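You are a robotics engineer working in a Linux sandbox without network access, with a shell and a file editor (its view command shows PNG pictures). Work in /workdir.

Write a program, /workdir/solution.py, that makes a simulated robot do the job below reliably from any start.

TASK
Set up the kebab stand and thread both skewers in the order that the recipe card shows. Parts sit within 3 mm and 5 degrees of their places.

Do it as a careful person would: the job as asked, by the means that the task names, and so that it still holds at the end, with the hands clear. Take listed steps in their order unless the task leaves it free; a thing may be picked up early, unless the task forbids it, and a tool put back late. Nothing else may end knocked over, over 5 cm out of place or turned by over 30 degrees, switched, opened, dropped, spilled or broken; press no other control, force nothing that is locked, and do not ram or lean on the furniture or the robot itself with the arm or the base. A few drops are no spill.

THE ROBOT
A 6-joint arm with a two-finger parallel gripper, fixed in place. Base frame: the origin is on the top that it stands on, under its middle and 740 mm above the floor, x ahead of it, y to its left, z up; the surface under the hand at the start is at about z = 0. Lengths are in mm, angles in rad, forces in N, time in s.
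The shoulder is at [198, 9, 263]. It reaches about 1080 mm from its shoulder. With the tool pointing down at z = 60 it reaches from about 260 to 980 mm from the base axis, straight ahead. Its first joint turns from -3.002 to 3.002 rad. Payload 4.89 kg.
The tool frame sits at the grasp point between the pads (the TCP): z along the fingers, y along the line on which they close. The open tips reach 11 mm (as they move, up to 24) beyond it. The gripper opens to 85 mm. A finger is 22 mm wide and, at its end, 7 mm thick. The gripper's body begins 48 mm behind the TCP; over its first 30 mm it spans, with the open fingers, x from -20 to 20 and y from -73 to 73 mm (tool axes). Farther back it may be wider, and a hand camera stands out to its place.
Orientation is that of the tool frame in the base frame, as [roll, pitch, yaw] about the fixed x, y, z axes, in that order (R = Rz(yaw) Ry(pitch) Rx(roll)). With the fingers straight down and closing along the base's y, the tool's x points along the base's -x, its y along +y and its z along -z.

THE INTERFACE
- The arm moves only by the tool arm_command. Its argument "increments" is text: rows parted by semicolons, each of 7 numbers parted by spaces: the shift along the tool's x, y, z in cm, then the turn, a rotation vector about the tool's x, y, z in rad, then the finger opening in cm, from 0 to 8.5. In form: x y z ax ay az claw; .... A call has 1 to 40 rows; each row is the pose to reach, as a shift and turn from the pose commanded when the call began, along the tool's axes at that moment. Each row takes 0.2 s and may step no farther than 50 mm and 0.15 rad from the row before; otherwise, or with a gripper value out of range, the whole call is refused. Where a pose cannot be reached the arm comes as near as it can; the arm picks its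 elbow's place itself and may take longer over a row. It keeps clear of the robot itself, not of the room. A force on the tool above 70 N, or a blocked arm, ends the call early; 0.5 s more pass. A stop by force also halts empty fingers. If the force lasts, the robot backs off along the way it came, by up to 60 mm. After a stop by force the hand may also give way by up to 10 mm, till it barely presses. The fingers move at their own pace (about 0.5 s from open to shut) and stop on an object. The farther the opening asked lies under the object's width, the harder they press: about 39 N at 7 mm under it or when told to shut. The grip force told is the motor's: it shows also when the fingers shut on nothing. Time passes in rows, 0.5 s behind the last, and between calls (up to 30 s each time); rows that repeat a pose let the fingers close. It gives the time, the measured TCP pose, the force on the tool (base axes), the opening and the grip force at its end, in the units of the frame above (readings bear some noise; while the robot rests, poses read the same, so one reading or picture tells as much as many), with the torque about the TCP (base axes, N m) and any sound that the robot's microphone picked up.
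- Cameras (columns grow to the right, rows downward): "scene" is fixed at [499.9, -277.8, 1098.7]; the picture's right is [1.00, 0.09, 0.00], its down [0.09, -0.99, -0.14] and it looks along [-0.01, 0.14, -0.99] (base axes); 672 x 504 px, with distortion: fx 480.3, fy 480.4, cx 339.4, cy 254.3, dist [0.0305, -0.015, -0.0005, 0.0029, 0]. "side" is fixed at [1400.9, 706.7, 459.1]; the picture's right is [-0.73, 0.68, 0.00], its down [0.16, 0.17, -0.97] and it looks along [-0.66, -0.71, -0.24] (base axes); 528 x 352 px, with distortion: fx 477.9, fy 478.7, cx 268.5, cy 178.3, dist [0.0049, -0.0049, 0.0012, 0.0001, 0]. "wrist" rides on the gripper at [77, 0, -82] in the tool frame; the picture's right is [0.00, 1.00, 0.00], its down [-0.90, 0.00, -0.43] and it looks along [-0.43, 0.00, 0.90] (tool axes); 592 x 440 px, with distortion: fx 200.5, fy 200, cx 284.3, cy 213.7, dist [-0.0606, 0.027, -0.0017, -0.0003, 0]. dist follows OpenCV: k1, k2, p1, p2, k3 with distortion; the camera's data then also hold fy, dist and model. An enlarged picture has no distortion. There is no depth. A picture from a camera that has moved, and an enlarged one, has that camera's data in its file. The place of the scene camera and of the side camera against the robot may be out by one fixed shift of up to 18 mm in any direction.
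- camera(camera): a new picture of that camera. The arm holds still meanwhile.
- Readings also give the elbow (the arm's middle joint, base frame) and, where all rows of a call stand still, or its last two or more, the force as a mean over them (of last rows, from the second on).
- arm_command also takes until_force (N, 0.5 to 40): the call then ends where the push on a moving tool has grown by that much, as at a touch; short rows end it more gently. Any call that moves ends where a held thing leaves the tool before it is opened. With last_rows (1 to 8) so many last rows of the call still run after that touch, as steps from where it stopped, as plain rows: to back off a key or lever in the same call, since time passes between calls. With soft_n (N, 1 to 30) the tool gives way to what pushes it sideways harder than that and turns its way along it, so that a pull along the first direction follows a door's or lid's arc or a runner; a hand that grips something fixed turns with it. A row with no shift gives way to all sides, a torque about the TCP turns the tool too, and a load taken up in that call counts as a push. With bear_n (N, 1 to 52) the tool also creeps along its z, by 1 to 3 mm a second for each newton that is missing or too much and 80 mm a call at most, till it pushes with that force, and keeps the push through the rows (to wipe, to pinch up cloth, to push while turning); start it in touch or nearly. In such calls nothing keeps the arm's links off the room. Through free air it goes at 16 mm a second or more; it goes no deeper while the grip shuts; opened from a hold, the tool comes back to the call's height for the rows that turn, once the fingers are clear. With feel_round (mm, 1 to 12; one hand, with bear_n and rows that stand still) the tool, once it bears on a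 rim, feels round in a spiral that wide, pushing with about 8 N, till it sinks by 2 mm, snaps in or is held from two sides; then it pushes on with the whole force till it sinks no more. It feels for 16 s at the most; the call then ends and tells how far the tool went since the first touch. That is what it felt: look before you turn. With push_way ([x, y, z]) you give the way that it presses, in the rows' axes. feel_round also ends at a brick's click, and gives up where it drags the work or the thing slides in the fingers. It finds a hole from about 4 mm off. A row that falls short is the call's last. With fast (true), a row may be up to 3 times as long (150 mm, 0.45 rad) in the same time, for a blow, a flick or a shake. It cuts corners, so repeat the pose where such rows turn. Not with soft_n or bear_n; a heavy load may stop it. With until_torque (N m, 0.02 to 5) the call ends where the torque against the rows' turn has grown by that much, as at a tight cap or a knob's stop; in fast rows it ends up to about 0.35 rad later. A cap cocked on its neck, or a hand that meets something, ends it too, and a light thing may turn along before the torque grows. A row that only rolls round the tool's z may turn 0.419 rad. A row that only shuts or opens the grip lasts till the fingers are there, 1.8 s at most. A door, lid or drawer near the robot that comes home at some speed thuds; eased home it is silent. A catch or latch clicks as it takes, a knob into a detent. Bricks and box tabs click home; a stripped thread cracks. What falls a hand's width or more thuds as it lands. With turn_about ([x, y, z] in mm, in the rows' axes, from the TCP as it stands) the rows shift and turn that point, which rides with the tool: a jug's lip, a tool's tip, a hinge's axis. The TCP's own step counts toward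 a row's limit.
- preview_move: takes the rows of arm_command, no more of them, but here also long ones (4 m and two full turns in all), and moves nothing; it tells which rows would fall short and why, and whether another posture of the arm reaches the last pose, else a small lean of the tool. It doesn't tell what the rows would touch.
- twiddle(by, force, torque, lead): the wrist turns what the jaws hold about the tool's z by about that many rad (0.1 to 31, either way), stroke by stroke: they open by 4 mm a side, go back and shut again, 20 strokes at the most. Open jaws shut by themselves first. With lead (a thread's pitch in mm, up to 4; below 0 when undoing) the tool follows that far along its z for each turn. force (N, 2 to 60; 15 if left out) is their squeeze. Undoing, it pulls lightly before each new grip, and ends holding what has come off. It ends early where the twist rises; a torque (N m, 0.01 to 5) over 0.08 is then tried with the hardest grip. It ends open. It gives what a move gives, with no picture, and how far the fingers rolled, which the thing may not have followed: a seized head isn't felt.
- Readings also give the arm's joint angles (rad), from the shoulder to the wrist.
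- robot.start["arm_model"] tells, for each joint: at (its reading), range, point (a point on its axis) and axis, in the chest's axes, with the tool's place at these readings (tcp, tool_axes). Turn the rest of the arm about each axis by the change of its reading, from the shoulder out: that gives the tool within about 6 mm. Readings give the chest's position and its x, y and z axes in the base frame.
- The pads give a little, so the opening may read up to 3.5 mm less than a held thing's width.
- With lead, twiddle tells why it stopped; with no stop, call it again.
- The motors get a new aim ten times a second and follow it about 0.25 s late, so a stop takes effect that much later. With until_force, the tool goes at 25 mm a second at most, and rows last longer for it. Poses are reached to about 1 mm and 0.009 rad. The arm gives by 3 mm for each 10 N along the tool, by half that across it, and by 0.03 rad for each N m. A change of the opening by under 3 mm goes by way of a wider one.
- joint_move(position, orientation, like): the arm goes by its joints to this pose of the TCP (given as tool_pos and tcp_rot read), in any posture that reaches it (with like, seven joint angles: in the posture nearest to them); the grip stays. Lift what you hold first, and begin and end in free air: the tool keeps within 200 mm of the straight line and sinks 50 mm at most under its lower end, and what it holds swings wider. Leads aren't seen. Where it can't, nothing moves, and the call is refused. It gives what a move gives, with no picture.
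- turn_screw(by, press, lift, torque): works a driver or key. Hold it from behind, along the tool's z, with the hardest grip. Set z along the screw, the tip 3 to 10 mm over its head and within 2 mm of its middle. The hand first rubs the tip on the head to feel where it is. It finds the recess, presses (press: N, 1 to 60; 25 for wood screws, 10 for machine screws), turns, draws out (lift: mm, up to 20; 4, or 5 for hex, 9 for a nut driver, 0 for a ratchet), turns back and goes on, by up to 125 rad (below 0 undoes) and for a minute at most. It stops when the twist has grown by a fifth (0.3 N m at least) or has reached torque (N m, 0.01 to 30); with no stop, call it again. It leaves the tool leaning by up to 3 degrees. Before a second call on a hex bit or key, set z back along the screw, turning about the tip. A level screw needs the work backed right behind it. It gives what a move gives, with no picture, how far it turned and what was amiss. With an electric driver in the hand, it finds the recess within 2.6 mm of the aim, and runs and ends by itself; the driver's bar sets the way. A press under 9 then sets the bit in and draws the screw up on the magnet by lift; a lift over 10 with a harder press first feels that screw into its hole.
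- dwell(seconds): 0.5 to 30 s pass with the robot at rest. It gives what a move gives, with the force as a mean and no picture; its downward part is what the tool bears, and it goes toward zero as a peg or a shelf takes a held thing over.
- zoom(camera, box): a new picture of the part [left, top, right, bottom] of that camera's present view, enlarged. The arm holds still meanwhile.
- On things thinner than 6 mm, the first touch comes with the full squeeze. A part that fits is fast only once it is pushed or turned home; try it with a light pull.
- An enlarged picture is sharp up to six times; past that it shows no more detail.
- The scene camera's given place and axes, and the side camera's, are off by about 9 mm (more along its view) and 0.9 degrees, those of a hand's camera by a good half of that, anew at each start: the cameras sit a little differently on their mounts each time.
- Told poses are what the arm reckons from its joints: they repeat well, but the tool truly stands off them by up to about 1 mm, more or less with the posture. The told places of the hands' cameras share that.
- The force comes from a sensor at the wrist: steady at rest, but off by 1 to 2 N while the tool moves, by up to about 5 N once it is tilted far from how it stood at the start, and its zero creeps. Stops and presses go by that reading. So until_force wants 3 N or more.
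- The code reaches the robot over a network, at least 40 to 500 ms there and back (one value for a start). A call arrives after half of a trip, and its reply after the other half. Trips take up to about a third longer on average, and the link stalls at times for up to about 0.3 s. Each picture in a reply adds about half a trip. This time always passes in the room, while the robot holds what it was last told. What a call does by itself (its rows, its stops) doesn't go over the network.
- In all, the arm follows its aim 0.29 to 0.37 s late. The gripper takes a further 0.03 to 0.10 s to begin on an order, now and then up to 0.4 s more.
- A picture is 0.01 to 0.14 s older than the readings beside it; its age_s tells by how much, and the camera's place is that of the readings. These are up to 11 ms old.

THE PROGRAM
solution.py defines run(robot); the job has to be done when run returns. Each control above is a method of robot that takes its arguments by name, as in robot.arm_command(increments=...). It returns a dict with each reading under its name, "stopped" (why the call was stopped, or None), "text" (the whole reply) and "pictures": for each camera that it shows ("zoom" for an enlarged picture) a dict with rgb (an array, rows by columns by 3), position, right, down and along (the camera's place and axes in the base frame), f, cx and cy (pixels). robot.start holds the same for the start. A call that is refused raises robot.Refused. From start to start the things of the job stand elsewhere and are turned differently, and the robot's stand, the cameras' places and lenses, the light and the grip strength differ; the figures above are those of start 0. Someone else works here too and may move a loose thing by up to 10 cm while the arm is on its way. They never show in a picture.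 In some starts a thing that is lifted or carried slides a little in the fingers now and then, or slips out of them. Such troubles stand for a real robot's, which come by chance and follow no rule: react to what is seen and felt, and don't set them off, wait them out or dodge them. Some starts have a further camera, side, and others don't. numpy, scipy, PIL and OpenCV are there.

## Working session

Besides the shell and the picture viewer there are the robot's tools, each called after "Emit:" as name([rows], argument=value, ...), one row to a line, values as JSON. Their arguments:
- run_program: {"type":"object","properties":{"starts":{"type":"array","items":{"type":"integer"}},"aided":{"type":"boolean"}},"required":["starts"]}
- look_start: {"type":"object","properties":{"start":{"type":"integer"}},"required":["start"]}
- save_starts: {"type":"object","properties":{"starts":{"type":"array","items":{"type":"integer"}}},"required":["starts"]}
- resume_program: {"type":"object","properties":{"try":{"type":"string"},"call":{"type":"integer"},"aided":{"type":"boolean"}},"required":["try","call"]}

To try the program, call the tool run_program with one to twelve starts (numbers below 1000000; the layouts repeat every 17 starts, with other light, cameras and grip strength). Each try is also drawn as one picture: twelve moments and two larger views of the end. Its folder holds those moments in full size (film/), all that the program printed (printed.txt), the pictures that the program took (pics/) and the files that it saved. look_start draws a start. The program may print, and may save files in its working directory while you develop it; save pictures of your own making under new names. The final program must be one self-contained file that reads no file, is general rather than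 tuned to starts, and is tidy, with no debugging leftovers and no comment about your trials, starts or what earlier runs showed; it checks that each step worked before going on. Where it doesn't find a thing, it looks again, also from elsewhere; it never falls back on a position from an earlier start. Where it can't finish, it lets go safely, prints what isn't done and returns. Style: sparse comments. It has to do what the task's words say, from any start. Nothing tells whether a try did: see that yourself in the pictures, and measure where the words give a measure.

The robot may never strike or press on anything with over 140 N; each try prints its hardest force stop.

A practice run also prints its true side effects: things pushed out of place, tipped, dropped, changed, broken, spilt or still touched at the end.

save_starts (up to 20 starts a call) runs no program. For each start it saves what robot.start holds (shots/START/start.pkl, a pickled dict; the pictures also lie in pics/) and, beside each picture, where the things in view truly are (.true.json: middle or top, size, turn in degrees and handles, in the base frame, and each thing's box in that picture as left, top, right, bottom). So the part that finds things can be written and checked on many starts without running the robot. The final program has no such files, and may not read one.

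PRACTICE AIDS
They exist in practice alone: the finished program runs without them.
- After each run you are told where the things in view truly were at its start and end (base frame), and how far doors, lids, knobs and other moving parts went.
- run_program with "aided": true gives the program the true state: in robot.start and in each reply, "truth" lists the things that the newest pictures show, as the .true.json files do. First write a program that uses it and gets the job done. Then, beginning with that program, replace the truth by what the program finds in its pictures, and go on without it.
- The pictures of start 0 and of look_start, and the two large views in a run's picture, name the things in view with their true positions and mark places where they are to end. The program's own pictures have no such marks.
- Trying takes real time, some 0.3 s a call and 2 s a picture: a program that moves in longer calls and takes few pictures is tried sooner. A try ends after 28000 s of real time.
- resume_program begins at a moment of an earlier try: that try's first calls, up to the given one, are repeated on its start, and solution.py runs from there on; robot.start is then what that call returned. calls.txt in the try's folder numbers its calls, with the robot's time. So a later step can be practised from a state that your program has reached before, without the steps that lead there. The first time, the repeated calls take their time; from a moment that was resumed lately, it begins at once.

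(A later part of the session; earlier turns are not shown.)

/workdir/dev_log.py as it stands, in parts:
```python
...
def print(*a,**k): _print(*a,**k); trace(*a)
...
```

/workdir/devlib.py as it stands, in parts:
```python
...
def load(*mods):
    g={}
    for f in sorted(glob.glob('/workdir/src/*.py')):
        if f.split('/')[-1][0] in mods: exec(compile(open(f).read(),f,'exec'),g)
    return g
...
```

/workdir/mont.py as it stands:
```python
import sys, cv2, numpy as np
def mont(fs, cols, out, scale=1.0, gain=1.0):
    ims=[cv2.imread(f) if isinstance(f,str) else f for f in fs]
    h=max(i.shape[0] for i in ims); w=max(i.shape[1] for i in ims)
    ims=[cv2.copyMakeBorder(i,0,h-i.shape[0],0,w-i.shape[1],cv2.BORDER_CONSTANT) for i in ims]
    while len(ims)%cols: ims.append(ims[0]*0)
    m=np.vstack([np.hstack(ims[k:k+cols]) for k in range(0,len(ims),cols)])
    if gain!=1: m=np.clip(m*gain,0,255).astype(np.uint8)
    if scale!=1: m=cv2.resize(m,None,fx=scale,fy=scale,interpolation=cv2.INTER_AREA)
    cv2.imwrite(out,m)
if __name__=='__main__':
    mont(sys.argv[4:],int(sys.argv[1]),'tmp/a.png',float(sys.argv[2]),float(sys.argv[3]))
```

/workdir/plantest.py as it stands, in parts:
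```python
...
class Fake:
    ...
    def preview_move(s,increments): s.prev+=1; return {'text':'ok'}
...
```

```bash
cd /workdir && cat src/i_job.py
```

```text
# ---------------------------------------------------------------- the job

PINCH = 9.0


class Seat:
    """A place on the stand, with the heights over it where a thing enters and where it is let go."""

    def __init__(self, kind, x, z):
        self.kind, self.pose = kind, shift(x, 0, z)
        if kind in FOODS:
            self.entry, self.release = SOCKET_TOP + TIP + FOODS[kind][1] / 2 - z, max(SOCKET_TOP + TIP - 50 - z, 6.0)
        else:
            self.entry, self.release = SOCKET_TOP - STAND_TOP if kind == 'trough' else FOOT, 0.0
        self.rise = self.entry - self.release + (8 if kind == 'trough' else 12)


def seats(order):
    places = [Seat('trough', 0, STAND_TOP)] + [Seat('skewer', x, SOCKET_TOP) for x in SOCKETS]
    level = SOCKET_TOP + DISC
    for kind in order:
        places += [Seat(kind, x, level + FOODS[kind][1] / 2) for x in SOCKETS]
        level += FOODS[kind][1]
    return places


class Job:
    def __init__(self, robot):
        self.arm = Arm(robot, [])
        self.eyes = Eyes(robot, self.arm)
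        self.open = seats(FOODS)
        self.origin = self.lost = None

    def do(self):
        self.eyes.survey()
        self.open = seats(self.eyes.read_card())
        while self.open:
            self.fill(self.open[0])
            self.open.pop(0)

    def fill(self, seat):
        regrip = False
        for attempt in range(10):
            try:
                if regrip:
                    self.set_down()
                if self.lost is not None and self.recover(seat):
                    return
                if not self.arm.load:
                    self.take(seat)
                return self.put(seat)
            except Trouble as trouble:
                print(f'{seat.kind}: {trouble}')
                regrip = self.still_held() and (attempt % 3 == 2 or isinstance(trouble, NoWay))
        raise Trouble(f'gave up on the {seat.kind}')

    def still_held(self):
        arm = self.arm
        if arm.load and not arm.holding():
            self.part_with(span(arm.load.kind, arm.hold) + 12, HOVER)
        return bool(arm.load)

    def part_with(self, opening, height):
        """Opens the fingers and rises; where the thing is then remains to be seen."""
        arm = self.arm
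        arm.things.remove(arm.load)
        arm.load, self.lost = None, arm.load.place
        arm.grip(opening)
        self.rise(height)

    def recover(self, seat):
        """Looks for what was lost; tells whether it has ended in its seat."""
        eyes = self.eyes
        if np.linalg.norm((self.lost - self.goal(seat)[:3, 3])[:2]) < 150:
            eyes.regain_stand()
            if self.confirm(seat):
                return True
        if seat.kind == 'skewer':
            eyes.note_fallen(self.lost)
        eyes.find(seat.kind, sum(other.kind == seat.kind for other in self.open), self.lost)
        self.lost = None
        return False

    def confirm(self, seat):
        """Tells whether the seat is filled, and if so lists the thing in it."""
        thing = Thing(seat.kind, self.eyes.stand.pose @ seat.pose)
        thing.seat = seat.pose
        self.arm.things.append(thing)
        if self.eyes.sits(thing):
            self.lost = None
            return True
        self.arm.things.remove(thing)
        return False

    def goal(self, seat):
        return self.eyes.stand.pose @ seat.pose @ shift(z=seat.release)

    def rise(self, height):
        self.arm.slide(shift(z=height) @ self.arm.pose)

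    def lower(self, end, beyond, snug):
        """Goes down by feel; tells how far over the end it stays."""
        arm = self.arm
        arm.slide(shift(z=-beyond) @ end, 5, force=5)
        if snug and arm.pose[2, 3] - end[2, 3] > 5:
            arm.feel_round(4)
        return arm.pose[2, 3] - end[2, 3]

    def approach(self, pose):
        try:
            self.arm.travel(pose)
        except NoWay:
            self.arm.shunned.append(self.arm.kin.joints(pose)[0])
            raise

    def take(self, seat):
        arm, eyes = self.arm, self.eyes
        eyes.find(seat.kind)
        thing = min(eyes.loose(seat.kind), key=lambda thing: thing.doubt / 8 - 50 * thing.fallen
                    + min(choose_grip(arm, thing, self.goal(seat), seat.rise).cost, 99))
        for look in range(4):
            _, pose, opening = choose_grip(arm, thing, self.goal(seat), seat.rise)
            if pose is None and look:
                raise NoWay('no room to take it')
            if pose is None:
                eyes.go_and_see(thing.place, 240)
            elif look and close(arm.pose, shift(z=HOVER) @ pose, 30, 0.5):
                break
            else:
                arm.opening = opening
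                self.approach(shift(z=HOVER) @ pose)
            eyes.note(eyes.picture(), keep=thing)
            if not eyes.inspect(thing, min(2 + thing.doubt / 3, 10)):
                arm.things.remove(thing)
                if thing.kind == 'skewer':
                    eyes.note_fallen(thing.place)
                raise Trouble('it is not where it was')
        arm.opening, self.origin = opening, thing.pose
        arm.slide(shift(z=HOVER - 20) @ pose)
        try:
            self.grasp(thing, pose)
        except Trouble:
            if arm.load:
                self.part_with(opening, HOVER)
            else:
                arm.grip(opening)
                arm.slide(shift(z=HOVER) @ pose)
                arm.shunned.append(arm.q)
            raise

    def grasp(self, thing, pose):
        """Goes down to the thing, shuts the fingers on it and lifts it."""
        arm, eyes, hold = self.arm, self.eyes, np.linalg.inv(pose) @ thing.pose
        width = span(thing.kind, hold)
        arm.slide(pose, 8, force=8)
        if not close(arm.pose, pose, 4) or not eyes.inspect(thing, 1.5) or not close(thing.pose, self.origin, 4):
            raise Trouble('it is not between the fingers')
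        if thing.kind in FOODS:
            arm.pinch(width, PINCH)
        else:
            arm.grip(width + 2)
            arm.grip(width - 10)
        if abs(arm.width - width + 1) > min(4.5, width / 2) or arm.squeeze < PINCH / 2:
            raise Trouble('the fingers did not get it')
        arm.load, arm.hold = thing, np.linalg.inv(arm.pose) @ thing.pose
        arm.hold[1, 3] = hold[1, 3]
        self.rise(50)
        if not arm.filled or not eyes.inspect_load() or thing.place[2] < self.origin[2, 3] + 38:
            arm.slide(pose, 8, force=4)
            raise Trouble('it did not come up with the fingers')

    def put(self, seat):
        arm, eyes, thing = self.arm, self.eyes, self.arm.load
        regained = False
        for look in range(4):
            _, end, opening = stance(arm, thing.kind, self.goal(seat), arm.hold, seat.rise)
            if end is None:
                raise NoWay('no room to set it in this grip')
            if look and close(arm.pose, shift(z=seat.rise) @ end, 6, 0.2):
                break
            self.approach(shift(z=seat.rise) @ end)
            if not eyes.inspect_load():
                raise Trouble('it does not show in the fingers')
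            if not eyes.inspect_stand() and not regained:
                eyes.regain_stand()
                regained = True
        else:
            raise Trouble('it does not come to rest over its place')
        arm.slide(shift(z=seat.entry - seat.release + 4) @ end)
        short = self.lower(end, 3 * (seat.release == 0), thing.kind not in FOODS)
        if short > max(5, (seat.rise - 36) * (thing.kind in FOODS)):
            arm.slide(shift(z=seat.rise) @ end, 8)
            eyes.regain_stand()
            raise Trouble('it did not go on')
        self.part_with(opening, max(HOVER, seat.rise + 13))
        if not self.confirm(seat):
            raise Trouble('it does not sit in its place')

    def free_places(self, thing):
        """Roomy places where the thing could lie on the table, amid the other things."""
        others, middle = [other for other in self.arm.things if other is not thing], self.eyes.middle
        spots = middle + grid(np.arange(-250, 251, 25), np.arange(-250, 251, 25), (0,))
        spots = spots[Delaunay([other.place[:2] for other in others] + [(0, 0)]).find_simplex(spots[:, :2]) >= 0]
        places = np.array([shift(*spot) @ turn(z=heading * DEG) @ LYING[thing.kind] for spot in spots
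                           for heading in range(0, 1 if thing.kind in FOODS else 360, 45)]).reshape(-1, 4, 4)
        points = apply(places, np.array(BALLS[thing.kind])[:, :3])
        room = np.min([solid.distance(points).min(1) for other in others for solid in other.solids()], 0)
        cost = np.linalg.norm(places[:, :3, 3] - middle, axis=1) / 8 - np.minimum(room, 70)
        return [places[k] for k in np.argsort(cost)[:40] if room[k] > 25]

    def set_down(self):
        """Puts what the hand holds on a free spot, or back where it came from."""
        arm, thing = self.arm, self.arm.load
        upright = thing.kind == 'skewer' and not thing.fallen
        for place in ([] if upright else self.free_places(thing)) + [self.origin]:
            _, end, opening = stance(arm, thing.kind, shift(z=4) @ place, arm.hold, 40)
            if end is not None:
                break
        else:
            place, end, opening = self.origin, self.origin @ np.linalg.inv(arm.hold), span(thing.kind, arm.hold) + 12
        self.approach(shift(z=40) @ end)
        self.lower(end, 6, upright)
        arm.load = None
        arm.grip(opening)
        thing.pose, thing.doubt = place, 6.0
        self.rise(HOVER)

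    def finish(self):
        if self.still_held():
            self.set_down()
        self.rise(max(260 - self.arm.pose[2, 3], 1))


def run(robot):
    job = Job(robot)
    for step in (job.do, job.finish):
        try:
            step()
        except (Trouble, robot.Refused) as trouble:
            print(trouble)
    if job.open:
        print('Not done:', ', '.join(seat.kind for seat in job.open))
```

```bash
cd /workdir && cat src/d_grips.py; cat build.sh; cat ed.py
```

```text
# ---------------------------------------------------------------- choosing a grip

HOVER, REGRIP, WALL = 70.0, 25.0, 3.0
WIDTH = {'trough': 58.0, 'skewer': 5.0, **{kind: float(size[0]) for kind, size in FOODS.items()}}
Stance = collections.namedtuple('Stance', 'cost pose opening')


def holds(kind):
    """The ways to hold a thing, the best first: (cost, the thing's pose in the tool frame)."""
    if kind == 'trough':
        ways = [(abs(tilt) / 15 + abs(x) / 12, (x, 0, 4 + 11 * np.sin(abs(tilt) * DEG)), tilt, finger_reach(57))
                for tilt in (0, 12, -12, 24, -24, 36, -36, 48, -48) for x in (0, 20, -20, 40, -40)]
        ways += [(2 * z, (0, 0, z), 0, finger_reach(57)) for z in (7, 10)]
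        ways += [(30 + abs(tilt) / 30, (0, end * (90 - WALL / 2), 4.5 + 11 * np.sin(abs(tilt) * DEG)), tilt, finger_reach(WALL))
                 for tilt in (0, 30, -30, 44, -44, 54, -54) for end in (1, -1)]
    elif kind == 'skewer':
        ways = [(abs(tilt) / 15 + 2 * (tilt > 10) + (depth > 12) + (z > 90), (0, 0, z), tilt, depth)
                for tilt in (0, 10, -12, -24, -36, -48, -60, -72, -84) for z, depth in ((80, 8), (98, 8), (80, 20))]
        ways += [(depth / 2 + z / 50 + 3 * (tilt > 0), (0, 0, z), tilt, depth) for depth in (17, 19.5, 21, 22)
                 for z, tilt in ((38, -62), (48, -72), (58, -80), (68, -86), (25, 65), (35, 78), (48, 90),
                                 (22, -90), (22, 90), (22, -110), (22, 110), (22, -125), (22, 125))]
    else:
        ways = [(abs(tilt) / 12 + (depth - 12) / 5, (0, 0, min(abs(tilt), 60) / 14), tilt, depth)
                for tilt in (0, 15, -15, 30, 45, 60, 75, 90) for depth in (12, 15, 18)]
    ways = [(cost, np.linalg.inv(shift(*at) @ DOWN @ turn(y=tilt * DEG) @ shift(z=-depth)) @ turn(z=90 * DEG * (at[1] != 0)))
            for cost, at, tilt, depth in ways]
    return sorted(ways, key=lambda entry: entry[0])


def by_wall(hold):
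    """Whether this is the pinch of a trough's end wall, which serves where the hand cannot span it."""
    return abs(hold[1, 3]) > 50


def span(kind, hold):
    """The width of what is between the fingers."""
    return WALL if by_wall(hold) else WIDTH[kind]


def stance(arm, kind, place, hold, rise, next_to=None):
    """The best tool pose that holds a thing at this place and can rise from it.

    With next_to, the joint angles at the thing's goal, the thing is yet to be taken there.
    """
    taking, near = next_to is not None, arm.q if next_to is None else next_to
    spins = np.arange(0, 360, 180 if kind == 'trough' else 10) * DEG
    poses = np.array([place @ turn(z=spin) for spin in spins]) @ np.linalg.inv(hold)
    q = arm.kin.joints(np.array([shift(z=z) @ poses for z in np.linspace(0, rise, 5)]))
    flat = [thing for thing in arm.things if thing.kind in FLAT]
    itself = [thing for thing in arm.things if thing.kind == kind and close(thing.pose, place, 5)]

    def least(opening, **options):
        return [gap.reshape(5, -1).min(0) for gap in arm.gauge(opening, **options)(q)]

    top = q[-len(spins):]
    travel = (way(top, near) + way(top, arm.q) * taking) / 400 + 8 * sum(way(top, shunned) < 150 for shunned in arm.shunned)
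    best, shut = Stance(np.inf, None, None), least(span(kind, hold), skip=itself)[1]
    for extra, surcharge in ((24, 0), (14, 1), (8, 4)) if taking else ((12, 0),):
        opening = span(kind, hold) + extra
        own, room = least(opening, skip=flat, floor=-50)
        cost = travel + surcharge + np.maximum(min(14, extra / 2) - room, 0) / 2.5 + np.maximum(22 - own, 0) / 8
        if taking:
            cost += np.maximum(18 - least(opening, skip=flat + itself, floor=-50)[1], 0) / 6
        free = (own > 0) & (room > 2.5) & (np.minimum(shut, least(opening, skip=itself)[1]) > 1.2)
        k = int(np.where(free, cost, np.inf).argmin())
        if free[k] and cost[k] < best.cost:
            best = Stance(cost[k], poses[k], opening)
    return best


def choose_grip(arm, thing, goal, rise):
    """The stance for taking a thing that suits its goal as well, or else one that merely gets it."""
    best = Stance(np.inf, None, None)
    flips = [np.eye(4)] + [turn(np.pi)] * int(thing.kind in FOODS and lean(thing.pose) > 60 * DEG)
    least = (np.linalg.norm(goal[:3, 3] - thing.place) + np.linalg.norm(arm.pose[:3, 3] - thing.place)) / 500
    for suiting, (cost, hold) in itertools.product((True, False), holds(thing.kind)):
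        if cost + least + 1 + REGRIP * (not suiting) > best.cost:
            continue
        there = stance(arm, thing.kind, goal, hold, rise) if suiting else Stance(REGRIP, arm.pose, None)
        for flip in flips * int(there.cost < np.inf):
            here = stance(arm, thing.kind, thing.pose @ flip, hold, HOVER, arm.kin.joints(there.pose)[0])
            if cost + here.cost + there.cost < best.cost:
                best = here._replace(cost=cost + here.cost + there.cost)
    return best
#!/bin/bash
# ./build.sh final | ./build.sh ["'trough','skewer'"]  (kinds that the dev wrapper drops once)
cd /workdir; if [ "$1" = final ]; then cat src/*.py > solution.py; else cat src/*.py dev_log.py | sed "s/^DROP=\[\]/DROP=[$1]/; s/^STOP=99/STOP=${2:-99}/" > solution.py; fi; python -c "import ast;ast.parse(open('/workdir/solution.py').read())"; python -m pyflakes solution.py 2>/dev/null | head; wc -l solution.py
def sub(f,a,b):
    f='/workdir/src/'+[n for n in __import__('os').listdir('/workdir/src') if n.startswith(f+'_')][0]
    s=open(f).read(); assert s.count(a)==1,(f,s.count(a),a); open(f,'w').write(s.replace(a,b))
def cut(f,a,b,new=''):
    f='/workdir/src/'+[n for n in __import__('os').listdir('/workdir/src') if n.startswith(f+'_')][0]
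    s=open(f).read(); assert s.count(a)==1,(a,s.count(a)); i=s.index(a); j=s.index(b,i+1); open(f,'w').write(s[:i]+new+s[j:])
```

```bash
cd /workdir && cat dev_log.py | head -120; sed -n 88,140p runs/045_start120/calls.txt; ls runs/045_start120/pics | head -60
```

```text
import pickle, time, sys, traceback
KIND={'iron kebab stand':'stand','drip trough':'trough','steel skewer':'skewer','baby potato':'potato','shallot chunk':'shallot','zucchini round':'zucchini','cherry tomato':'tomato','skewer holder':'holder','kebab recipe card':'card','white prep board':'board'}
np.set_printoptions(precision=1,suppress=True,linewidth=200)
DROP=[]
STOP=99
class Tap:
    def __init__(s,robot): s.robot=robot; s.start=robot.start; s.log=[]; s.truth=[]; s.n=0; s.Refused=robot.Refused
    def __getattr__(s,name):
        f=getattr(s.robot,name)
        def call(**k):
            rows=k.get('increments','').split(';')
            if name=='arm_command' and JOB.arm.load and JOB.arm.load.kind in DROP and sys._getframe(2).f_code.co_name=='travel' and len(rows)>5:
                DROP.remove(JOB.arm.load.kind); rng=np.random.default_rng(int(s.start['pictures']['wrist']['rgb'].sum())+s.n); j=int(rng.integers(1,len(rows)+1))
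                last=rows[j-1].split(); f(increments=';'.join(rows[:j]+[' '.join(last[:6]+['%.2f'%min(8.5,WIDTH[JOB.arm.load.kind]/10+2)])]*3))
                r=f(increments='0 0 0 0 0 0 %s;0 0 0 0 0 0 %s'%(last[6],last[6])); s.n+=2; r['stopped']='DEV: the held thing left'; JOB.arm.width=r['gripper_width']; r['grip_force']=0
                print('   dev drop',JOB.arm.load.kind,'row',j,'of',len(rows),'at',np.array(r['tool_pos'])); return r
            r=f(**k); s.n+=1
            if r.get('truth'): s.truth=r['truth']
            if r.get('stopped') and not ('left' in r['stopped'] and not JOB.arm.load): (trace if 'as much as' in r['stopped'] else print)('   #%d stop:'%s.n,r['stopped'][:70],r.get('gripper_width'),r.get('grip_force'),r.get('contact_force'))
            if name=='preview_move' and 'short' in r['text']: print('   #%d preview:'%s.n,re.sub(r'(, \d+)+','..',r['text'])[18:90],'q',np.round(JOB.arm.kin.joints(JOB.arm.pose@nudge(np.array(rows[int(re.search(r'short\D*(\d+)',r['text']).group(1))-1].split()[:6],float)*[10,10,10,1,1,1]))[0],2).tolist())
            for l in r.get('text','').split('\n'):
                if 'heard' in l: print('   #%d'%s.n,l)
            if name in('camera','zoom'):
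                a=JOB.arm; p=dict(list(r['pictures'].values())[0]); p['rgb']=cv2.imencode('.png',p['rgb'][...,::-1])[1]
                s.log.append(dict(n=s.n,label=sys._getframe(2+(sys._getframe(2).f_code.co_name=='close_up')).f_code.co_name,camera=k['camera'],pic=p,truth=r.get('truth'),pose=a.pose.copy(),q=a.q.copy(),width=a.width,load=a.load and a.load.kind,hold=None if a.hold is None else a.hold.copy(),things=[(t.kind,t.pose.copy(),t.doubt,t.seat) for t in a.things],C=JOB.eyes.correction.copy(),tables=dict(JOB.eyes.tables)))
            return r
        return call
LAST=[]
_print=print
def trace(*a,**k):
    with open('trace.txt','a') as f: _print(*a,file=f)
def print(*a,**k): _print(*a,**k); trace(*a)
def _wrap_fit():
    global fit_piece, fit_about
    init=Fit.__init__; fp=fit_piece
    def i2(s,*a,**k): init(s,*a,**k); LAST.append((s,a[1],a[2]))
    def f2(*a):
        f=fp(*a); LAST.append((f,a[1],a[2])); return f
    fa=fit_about
    def f3(*a):
        f=fa(*a); prev=[l for l in LAST if getattr(l[0],'about',0)]; f.about=1
        LAST.append(prev[0] if prev and f.score<=prev[0][0].score+0.1 else (f,a[1],a[2])); return f
    Fit.__init__=i2; fit_piece=f2; fit_about=f3
_wrap_fit()
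def _err(kind,pose):
    kind=kind.replace('fallen','skewer')
    c=[(np.array(t['centre'],float)-(pose@[0,0,{'stand':18,'trough':8.5,'skewer':50.5}.get(kind,0),1])[:3],t['tilt']) for t in TAP.truth if KIND[t['name']]==kind]
    return 'err %s tilt %s'%min(c,key=lambda e:np.linalg.norm(e[0])) if c else ''
def _trace(name):
    m=getattr(Eyes,name)
    def w(s,*a,**k):
        del LAST[:]; r=m(s,*a,**k); f,kind,p0=LAST[-1]; del LAST[:]
        if TAP.log: TAP.log[-1]['fit']=(kind,p0.copy(),f.pose.copy(),f.score)
        (print if not r or f.score<0.55 or lean(f.pose)>(8 if name!='inspect' else 35)*DEG or np.linalg.norm((f.pose-p0)[:3,3])>(4 if name!='inspect' else 15) else trace)(' #%d %s %s %s %.2f/%d moved %s lean %.0f %s'%(TAP.n,name,kind,'ok' if r else 'FAIL',f.score,f.count,(f.pose-p0)[:3,3],lean(f.pose)/DEG,_err(kind,f.pose)),'grip %.1f %.1fN'%(s.arm.width,s.arm.squeeze) if name=='inspect_load' else '')
        return r
    setattr(Eyes,name,w)
for _n in('inspect','inspect_load','inspect_stand','sits'): _trace(_n)
_rc=Eyes.read_card
def _rc2(s):
    print('cal',step_between(np.eye(4),s.correction)*[1,1,1,57,57,57]) if 0 else trace('#%d things:'%TAP.n,' '.join('%s/%d'%(t.kind[:2],t.doubt) for t in s.things),'C',step_between(np.eye(4),s.correction)*[1,1,1,57,57,57]); r=_rc(s); (trace if r==list(FOODS) else print)(r); return r
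Eyes.read_card=_rc2
_fill=Job.fill
def _fill2(s,seat):
    if 11-len(s.open)>=STOP: raise Trouble('dev stop')
    return _fill(s,seat)
Job.fill=_fill2
_ff=fit_along
def fit_along(views,pose,others):
    f=_ff(views,pose,others); del LAST[:]
    trace(' #%d fallen %d views %.2f/%d lean %.0f z %.0f %s'%(TAP.n,len(views),f.score,f.count,lean(f.pose)/DEG,f.pose[2,3],_err('skewer',f.pose))); return f
_nf=Eyes.note_fallen
def _nf2(s,m):
    TAP.log[-1]['middle']=m.copy(); n=len(s.things); _nf(s,m); t=s.things[-1]
    print(' #%d note_fallen'%TAP.n,'lean %.0f z %.0f %s'%(lean(t.pose)/DEG,t.place[2],_err('skewer',t.pose)) if len(s.things)>n else 'nothing')
    if STOP==2.5: raise KeyboardInterrupt
Eyes.note_fallen=_nf2
_ji=Job.__init__
def _ji2(s,robot):
    global JOB; JOB=s; _ji(s,robot)
Job.__init__=_ji2
_run=run
def run(robot):
    global TAP; TAP=Tap(robot); t0=time.time()
    try: _run(TAP)
    except KeyboardInterrupt: pass
    except Exception: traceback.print_exc(file=sys.stdout)
    finally:
        pickle.dump(TAP.log,open('log.pkl','wb')); print('real %d calls %d'%(time.time()-t0,TAP.n))
88 141.7 s camera
89 142.5 s zoom
90 148.2 s arm_command
91 148.3 s camera
92 149.0 s zoom
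93 149.2 s preview_move
94 150.3 s arm_command
95 150.4 s preview_move
96 151.5 s arm_command
97 151.6 s preview_move
98 152.7 s arm_command
99 158.2 s preview_move
100 162.3 s arm_command
101 162.3 s camera
102 163.0 s zoom
103 166.6 s arm_command
104 169.3 s arm_command
105 169.4 s zoom
106 170.8 s arm_command
107 172.1 s arm_command
108 173.4 s arm_command
109 173.5 s zoom
110 176.6 s arm_command
111 176.7 s zoom
112 177.3 s zoom
113 178.3 s arm_command
114 180.6 s arm_command
115 181.9 s arm_command
116 183.4 s arm_command
117 183.4 s zoom
118 190.4 s arm_command
119 190.5 s camera
120 191.3 s zoom
121 192.7 s arm_command
122 195.3 s arm_command
123 195.4 s zoom
124 196.8 s arm_command
125 198.1 s arm_command
126 199.4 s arm_command
127 199.5 s zoom
128 202.6 s arm_command
129 202.7 s zoom
130 202.9 s zoom
131 203.9 s arm_command
132 206.0 s arm_command
133 207.3 s arm_command
134 208.8 s arm_command
135 208.8 s zoom
136 212.5 s arm_command
137 212.6 s camera
138 213.3 s zoom
139 215.2 s arm_command
140 217.9 s arm_command
000_scene.json
000_scene.png
000_side.json
000_side.png
000_wrist.json
000_wrist.png
003_wrist.json
003_wrist.png
006_wrist.json
006_wrist.png
009_zoom.json
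009_zoom.png
010_wrist.json
010_wrist.png
012_zoom.json
012_zoom.png
015_zoom.json
015_zoom.png
016_wrist.json
016_wrist.png
018_zoom.json
018_zoom.png
021_zoom.json
021_zoom.png
023_zoom.json
023_zoom.png
026_zoom.json
026_zoom.png
028_zoom.json
028_zoom.png
031_wrist.json
031_wrist.png
032_zoom.json
032_zoom.png
035_zoom.json
035_zoom.png
042_wrist.json
042_wrist.png
043_zoom.json
043_zoom.png
047_wrist.json
047_wrist.png
048_zoom.json
048_zoom.png
061_wrist.json
061_wrist.png
062_zoom.json
062_zoom.png
074_wrist.json
074_wrist.png
075_zoom.json
075_zoom.png
078_wrist.json
078_wrist.png
079_zoom.json
079_zoom.png
083_wrist.json
083_wrist.png
084_zoom.json
084_zoom.png
```

```bash
cd /workdir && cat src/a_geom.py
```

```text
"""Sets up the kebab stand and threads both skewers in the order of the recipe card.

Lengths are in mm. A pose is a 4 x 4 matrix in the base frame.
"""
import collections
import itertools
import re

import cv2
import numpy as np
from scipy import ndimage
from scipy.optimize import linear_sum_assignment
from scipy.spatial import Delaunay
from scipy.spatial.transform import Rotation

UP = np.array([0.0, 0.0, 1.0])
DEG = np.pi / 180


class Trouble(Exception):
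    """A step did not work."""


class NoWay(Trouble):
    """The arm cannot get where it should."""


# ---------------------------------------------------------------- geometry

def unit(v):
    return v / np.maximum(np.linalg.norm(v, axis=-1, keepdims=True), 1e-9)


def shift(x=0.0, y=0.0, z=0.0):
    pose = np.eye(4)
    pose[:3, 3] = x, y, z
    return pose


def turn(x=0.0, y=0.0, z=0.0):
    pose = np.eye(4)
    pose[:3, :3] = Rotation.from_rotvec([x, y, z]).as_matrix()
    return pose


def nudge(step):
    return shift(*step[:3]) @ turn(*step[3:])


def step_between(a, b):
    """The shift and the rotation vector from pose a to pose b, in a's axes."""
    d = np.linalg.inv(a) @ b
    return np.r_[d[:3, 3], Rotation.from_matrix(d[:3, :3]).as_rotvec()]


def apart(a, b):
    step = step_between(a, b)
    return np.linalg.norm(step[:3]), np.linalg.norm(step[3:])


def close(a, b, mm, rad=np.pi):
    far, turned = apart(a, b)
    return far < mm and turned <= rad


def line(a, b, mm=8.0, rad=0.05):
    step = step_between(a, b)
    count = int(max(np.linalg.norm(step[:3]) / mm, np.linalg.norm(step[3:]) / rad)) + 1
    return np.array([a @ nudge(step * k / count) for k in range(1, count + 1)])


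def apply(pose, points):
    return np.asarray(points, float) @ np.swapaxes(pose[..., :3, :3], -1, -2) + pose[..., None, :3, 3]


def along_axis(centre, axis):
    """A pose whose z is the axis and whose y is level."""
    axis = unit(np.asarray(axis, float))
    y = unit(np.cross(UP, axis)) if abs(axis[2]) < 0.99999 else np.array([0.0, 1.0, 0.0])
    pose = shift(*centre)
    pose[:3, :3] = np.column_stack([np.cross(y, axis), y, axis])
    return pose


def levelled(pose, z=0.0):
    return shift(*pose[:2, 3], z) @ turn(z=np.arctan2(pose[1, 0], pose[0, 0]))


def lean(pose):
    return np.arccos(np.clip(pose[2, 2], -1, 1))


def ring(radius, z, count=40, x=0.0, y=0.0):
    a = np.arange(count) * 2 * np.pi / count
    return np.column_stack([x + radius * np.cos(a), y + radius * np.sin(a), np.full(count, float(z))])


def grid(xs, ys, zs):
    return np.array(list(itertools.product(xs, ys, zs)), float)


class Solid:
    """A box or a drum with rounded edges; with two sides of no length it is a rod."""

    def __init__(self, pose, half, radius=0.0, drum=False):
        self.inverse, self.half, self.radius, self.drum = np.linalg.inv(pose), np.array(half, float), radius, drum
        self.top = pose[2, 3] + np.abs(pose[2, :3]) @ self.half + radius

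    def distance(self, points):
        local = np.abs(points @ self.inverse[:3, :3].T + self.inverse[:3, 3])
        if self.drum:
            local[..., 0], local[..., 1] = np.hypot(local[..., 0], local[..., 1]), 0
        over = local - self.half
        outside = np.maximum(over, 0)
        return np.sqrt(np.einsum('...i,...i', outside, outside)) + np.minimum(over.max(-1), 0) - self.radius

    def hides(self, points, eye):
        start, end = apply(self.inverse, points), apply(self.inverse, [eye])
        half = self.half + self.radius
        crossings = (np.array([[-half], [half]]) - start) / (end - start + 1e-9)
        return np.maximum(crossings.min(0).max(1), 0.01) < np.minimum(crossings.max(0).min(1), 1)


def rod_distance(points, a, b):
    d = b - a
    t = np.clip(((points - a) * d).sum(-1) / (d * d).sum(-1), 0, 1)
    return np.linalg.norm(points - a - t[..., None] * d, axis=-1)


# ---------------------------------------------------------------- the robot's shape

DOWN = turn(np.pi)
PLATE = Solid(shift(6, -42, 83), (136, 170, 17))
MAST = [Solid(shift(-89, -171, 430), (0, 0, 330), 36), Solid(shift(-58, -176, 835), (45, 45, 45), 28, True)]
COLUMN = [Solid(shift(60, 0, 200), (0, 0, 75), 76), Solid(shift(0, 0, -40), (0, 0, 60), 115)]


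def finger_reach(width):
    """How far the fingertips reach beyond the TCP at this opening."""
    return np.sqrt(57.15 ** 2 - (width / 2 - 5.1) ** 2) - 32.7


def hand_balls(width):
    """The hand as balls (x, y, z, radius) in the tool frame."""
    tip, gap = finger_reach(width), width / 2
    finger = [(x, gap + y, tip, 0) for x in (-11, 0, 11) for y in (0, 7)]
    finger += [(x, gap + 4.5, tip - z, 4.5) for x in (-6.5, 0, 6.5) for z in (6, 13)]
    finger += [(x, gap + 7, tip - z, 7) for x in (-4.5, 4.5) for z in (21, 32)]
    finger += [(0, gap + 17, tip - 50, 17), (0, gap / 2 + 35, tip - 75, 21), (0, 52, tip - 100, 22), (0, 20, -70, 22)]
    finger = np.array(finger, float)
    body = [(0, 0, -69, 21), (0, 0, -105, 42), (0, 0, -140, 44), (-45, 0, -83, 24), (-45, 0, -103, 24),
            (82, 0, -90, 25), (55, 0, -106, 13)]
    return np.vstack([finger, finger * [1, -1, 1, 1], body])


def hand_solids(pose, width):
    """The parts of the hand that hide things from its camera."""
    tip, gap = finger_reach(width), width / 2
    solids = [Solid(pose @ shift(0, 0, -85), (22, 75, 38))]
    for side in (1, -1):
        solids += [Solid(pose @ shift(0, side * (gap + 4), tip - 19), (11.5, 4.5, 19.5)),
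                   Solid(pose @ shift(0, side * (gap + 11), tip - 32), (9, 5, 22)),
                   Solid(pose @ shift(0, side * (gap + 24), tip - 70), (18, 24, 25))]
    return solids


class Kinematics:
    """The arm in its elbow-up posture, solved in closed form."""

    def __init__(self, start):
        model = start['arm_model']
        real = [i for i, axis in enumerate(model['axis']) if any(axis)]
        point, axis, limit = (np.array(model[key], float)[real] for key in ('point', 'axis', 'range'))
        self.shoulder = np.array(start['chest position']) + point[0]
        self.upper, self.fore = (np.linalg.norm(np.cross(point[i + 1] - point[i], axis[1])) for i in (1, 2))
        self.offset = (point[4] - point[0]) @ axis[1]
        self.wrist = (point[4] - point[5]) @ axis[4]
        self.hand = (np.array(model['tcp']) - point[4]) @ axis[5]
        self.low = np.maximum(limit[:, 0] + 0.04, [-9, -1.0, 0.25, -9, 0.3, -9])
        self.high = np.minimum(limit[:, 1] - 0.04, [9, 9, 2.72, 9, np.pi - 0.3, 9])

    @staticmethod
    def _plane(swing):
        out = np.column_stack([np.cos(swing), np.sin(swing), 0 * swing])
        return out, np.cross(UP, out)

    def joints(self, poses):
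        """Joint angles for each pose; not numbers where it is out of reach."""
        poses = np.reshape(poses, (-1, 4, 4))
        x, z = poses[:, :3, 0], poses[:, :3, 2]
        centre = poses[:, :3, 3] - self.hand * z - self.shoulder
        with np.errstate(invalid='ignore'):
            swing = np.arctan2(centre[:, 1], centre[:, 0]) - np.arcsin(self.offset / np.hypot(*centre[:, :2].T))
            swing = (swing + np.pi) % (2 * np.pi) - np.pi
            out, side = self._plane(swing)
            link = unit(np.cross(z, side))
            end = centre - self.wrist * link
            far, high = (end * out).sum(1), end[:, 2]
            bend = np.arccos((far ** 2 + high ** 2 - self.upper ** 2 - self.fore ** 2) / (2 * self.upper * self.fore))
            lift = np.arctan2(far, high) - np.arctan2(self.fore * np.sin(bend), self.upper + self.fore * np.cos(bend))
            return np.column_stack([swing, lift, bend, lift + bend - np.arctan2(-link[:, 2], (link * out).sum(1)),
                                    np.arccos((z * side).sum(1)),
                                    np.arctan2(-(x * np.cross(z, link)).sum(1), -(x * link).sum(1))])

    def forward(self, q):
        """The tool's poses, and the elbow, the forearm's end and the axes out, side and link."""
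        out, side = self._plane(q[:, 0])
        sin, cos = (lambda a: np.sin(a)[:, None]), (lambda a: np.cos(a)[:, None])
        elbow = self.shoulder + self.upper * (sin(q[:, 1]) * out + cos(q[:, 1]) * UP)
        end = elbow + self.fore * (sin(q[:, 1] + q[:, 2]) * out + cos(q[:, 1] + q[:, 2]) * UP)
        pitch = q[:, 1] + q[:, 2] - q[:, 3]
        link = cos(pitch) * out - sin(pitch) * UP
        z = np.cross(side, link) * sin(q[:, 4]) + side * cos(q[:, 4])
        x = -link * cos(q[:, 5]) - np.cross(z, link) * sin(q[:, 5])
        poses = np.tile(np.eye(4), (len(q), 1, 1))
        poses[:, :3] = np.stack([x, np.cross(z, x), z, end + self.offset * side + self.wrist * link + self.hand * z], -1)
        return poses, (elbow, end, out, side, link)

    def arm_balls(self, q):
        """The tool's poses, and balls that cover the links; the wrist's come last."""
        poses, (elbow, end, _, side, link) = self.forward(q)
        corner = end + self.offset * side
        balls = [(self.shoulder + t * (elbow - self.shoulder) + 138 * side, 56) for t in (0.25, 0.4, 0.55, 0.7, 0.85)]
        balls += [(elbow + t * side, 66) for t in (-5, 50, 105, 155)]
        balls += [(elbow + t * (end - elbow) + 7 * side, 44) for t in np.linspace(0.15, 0.9, 9)]
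        balls += [(end + t * side, radius) for t, radius in ((-25, 48), (20, 68), (75, 48))]
        balls += [(corner + t * link, 48) for t in (-25, 30, self.wrist)]
        balls += [(corner + self.wrist * link + t * poses[:, :3, 2], 46) for t in (-25, 35, 70)]
        return poses, np.stack([c for c, _ in balls], 1), np.array([r for _, r in balls], float)

    def self_gap(self, q, arm, hand):
        """The least distance between parts of the robot; arm and hand are (centres, radii)."""
        _, (elbow, end, out, side, link) = self.forward(q)
        centres, radii = np.concatenate([arm[0], hand[0]], 1), np.r_[arm[1], hand[1]]
        gaps = [solid.distance(centres) - radii for solid in MAST + [PLATE]]
        centres, radii = centres[:, len(arm[1]) - 9:], radii[len(arm[1]) - 9:]
        gaps += [solid.distance(centres) - radii for solid in COLUMN]
        elbow, end, side = elbow[:, None], end[:, None], side[:, None]
        gaps.append(rod_distance(centres, self.shoulder - 5 * side, self.shoulder + 160 * side) - radii - 80)
        gaps.append(rod_distance(centres, self.shoulder + 138 * side, elbow + 138 * side) - radii - 58)
        gaps.append(rod_distance(hand[0], elbow + 7 * side, end + 7 * side) - hand[1] - 45)
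        gap = np.min([g.min(1) for g in gaps], 0)
        ahead = ((end[:, 0] + self.wrist * link - self.shoulder) * out).sum(1)
        inside = np.all((q > self.low) & (q < self.high), 1) & (ahead > 60)
        return np.where(inside, gap, -100.0)
```

```bash
cd /workdir && python - <<'E'
import json,glob,numpy as np
np.set_printoptions(precision=2,suppress=True)
for f in sorted(glob.glob('runs/045_start120/pics/*_wrist.json'))[4:18]:
    j=json.load(open(f)); print(f[-14:],np.array(j['position']).round(),np.array(j['along']),np.array(j['right']))
E
./build.sh "" 1
```

```text
016_wrist.json [ 318. -231.  322.] [ 0.31 -0.21 -0.93] [-0.01  0.97 -0.22]
031_wrist.json [ 236. -202.  191.] [-0.07 -0.22 -0.97] [ 0.96 -0.28 -0.  ]
042_wrist.json [ 192. -348.  160.] [ 0.17  0.58 -0.79] [-0.96  0.28 -0.  ]
047_wrist.json [ 200. -236.  117.] [ 0.28  0.83 -0.47] [-0.95  0.32 -0.  ]
061_wrist.json [ 238. -118.  208.] [ 0.06  0.18 -0.98] [ 0.95 -0.32  0.01]
074_wrist.json [ 183. -240.  210.] [-0.07  0.03 -1.  ] [0.32 0.95 0.01]
078_wrist.json [ 234. -138.  208.] [ 0.06  0.17 -0.98] [ 0.95 -0.32  0.  ]
083_wrist.json [ 184. -238.  210.] [-0.07  0.02 -1.  ] [ 0.32  0.95 -0.  ]
087_wrist.json [ 233. -138.  208.] [ 0.06  0.18 -0.98] [ 0.95 -0.32  0.  ]
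098_wrist.json [ 184. -239.  210.] [-0.07  0.03 -1.  ] [0.32 0.95 0.01]
102_wrist.json [ 195. -256.  117.] [ 0.28  0.83 -0.48] [-0.95  0.32 -0.  ]
107_wrist.json [ 185. -238.  210.] [-0.07  0.03 -1.  ] [0.32 0.95 0.  ]
110_wrist.json [ 193. -255.  117.] [ 0.28  0.83 -0.47] [-0.95  0.32  0.  ]
122_wrist.json [ 184. -238.  210.] [-0.07  0.03 -1.  ] [0.32 0.95 0.01]
1750 solution.py
```

Emit:
run_program(starts=[120], aided=true)

```text
start 120: the program ran to its end; ended at 68 s after 42 calls; force stops 0; side effects: none; picture: runs/046_start120/film.png
truly, at the start (base frame, mm): iron kebab stand middle [338.0, -308.0, 18.0], turned -91.0 degrees; drip trough middle [218.0, -257.0, 9.0], turned -106.0 degrees; steel skewer middle [98.0, -374.0, 77.0], turned -168.0 degrees; baby potato middle [727.0, -106.0, 14.0], turned 36.0 degrees; shallot chunk middle [762.0, -412.0, 12.0], turned 123.0 degrees; zucchini round middle [687.0, -418.0, 20.0], turned -16.0 degrees; cherry tomato middle [438.0, -397.0, 14.0], turned 170.0 degrees; steel skewer middle [115.0, -452.0, 77.0], turned -168.0 degrees; baby potato middle [611.0, -411.0, 24.0], turned 16.0 degrees; shallot chunk middle [637.0, -266.0, 22.0], turned 125.0 degrees; zucchini round middle [460.0, -169.0, 10.0], turned 6.0 degrees; cherry tomato middle [539.0, -236.0, 24.0], turned 87.0 degrees; white prep board middle [611.0, -289.0, 5.0], turned -177.0 degrees
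truly, at the end (base frame, mm): iron kebab stand middle [338.0, -308.0, 18.0], turned -91.0 degrees; drip trough middle [339.0, -308.0, 21.0], turned -91.0 degrees; steel skewer middle [98.0, -374.0, 77.0], turned -168.0 degrees; baby potato middle [727.0, -106.0, 14.0], turned 36.0 degrees; shallot chunk middle [762.0, -412.0, 12.0], turned 123.0 degrees; zucchini round middle [687.0, -418.0, 20.0], turned -16.0 degrees; cherry tomato middle [438.0, -397.0, 14.0], turned 170.0 degrees; steel skewer middle [115.0, -452.0, 77.0], turned -168.0 degrees; baby potato middle [611.0, -411.0, 24.0], turned 16.0 degrees; shallot chunk middle [637.0, -266.0, 22.0], turned 125.0 degrees; zucchini round middle [460.0, -169.0, 10.0], turned 6.0 degrees; cherry tomato middle [539.0, -236.0, 24.0], turned 87.0 degrees; kebab recipe card middle [414.0, -577.0, 133.0], turned -180.0 degrees; skewer holder middle [106.0, -413.0, 13.0], turned -168.0 degrees; white prep board middle [611.0, -289.0, 5.0], turned -177.0 degrees
dev stop
Not done: skewer, skewer, potato, potato, shallot, shallot, zucchini, zucchini, tomato, tomato
real 71 calls 42
```

```bash
cd /workdir && ./build.sh final && cmp solution.py old/solution_final_041.py && echo same
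```

```text
1660 solution.py
same
```

```bash
cd /workdir && python mont.py 3 0.8 1 runs/045_start120/pics/031_wrist.png runs/045_start120/pics/042_wrist.png runs/045_start120/pics/047_wrist.png runs/045_start120/pics/061_wrist.png runs/045_start120/pics/074_wrist.png runs/045_start120/pics/078_wrist.png; ls runs/045_start120/pics | grep wrist.png | head -24
```

```text
000_wrist.png
003_wrist.png
006_wrist.png
010_wrist.png
016_wrist.png
031_wrist.png
042_wrist.png
047_wrist.png
061_wrist.png
074_wrist.png
078_wrist.png
083_wrist.png
087_wrist.png
098_wrist.png
102_wrist.png
107_wrist.png
110_wrist.png
122_wrist.png
143_wrist.png
162_wrist.png
182_wrist.png
202_wrist.png
223_wrist.png
244_wrist.png
```

View /workdir/tmp/a.png

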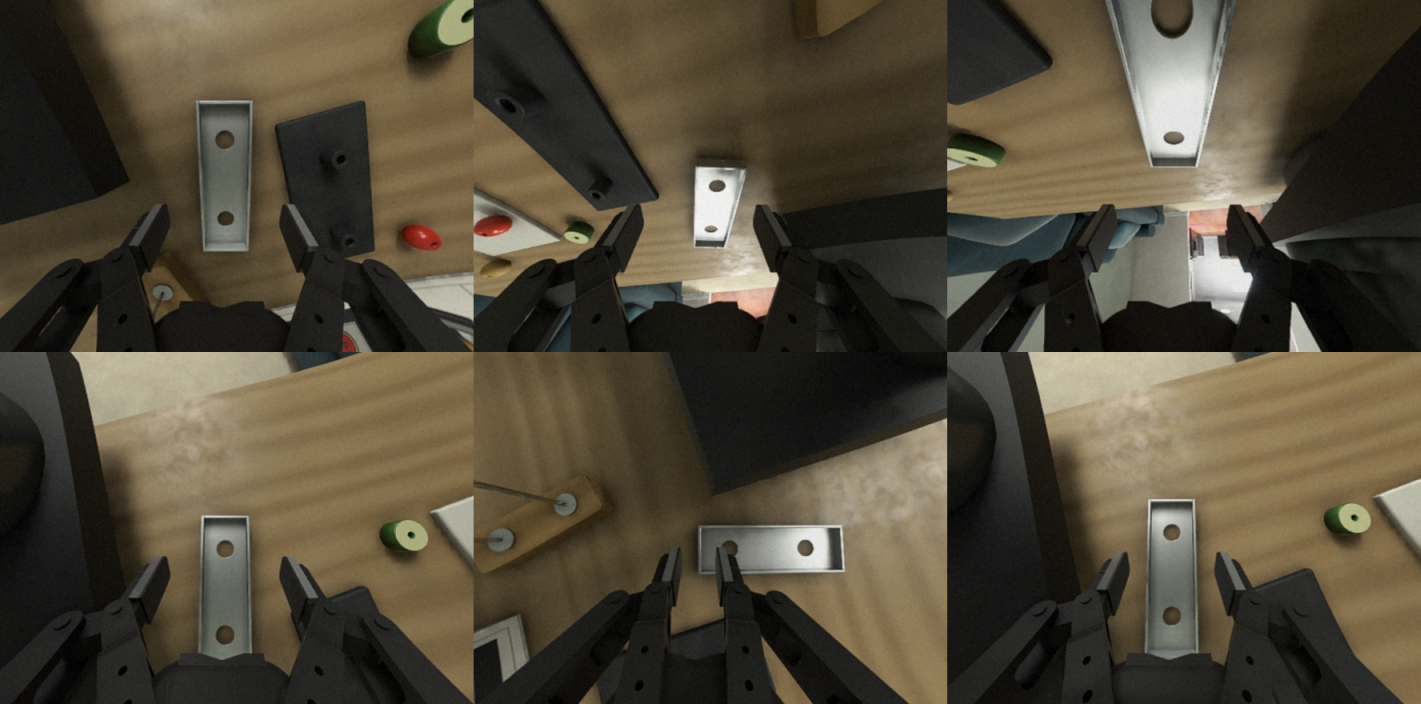

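```bash
cd /workdir && cat > solution.py <<'E'
import numpy as np
from scipy.spatial.transform import Rotation
def run(robot):
    s=robot.dwell(seconds=0.5)
    print(s['tool_pos'],s['tcp_rot'],s['gripper_width'],s['joint angles'])
    R=Rotation.from_euler('xyz',s['tcp_rot']).as_matrix()
    rows='; '.join(' '.join('%.3f'%v for v in list(R.T@[0,0,-0.5*k])+[0,0,0,s['gripper_width']/10]) for k in range(1,11))
    print(robot.preview_move(increments=rows)['text'])
E
```

```text
(no output)
```

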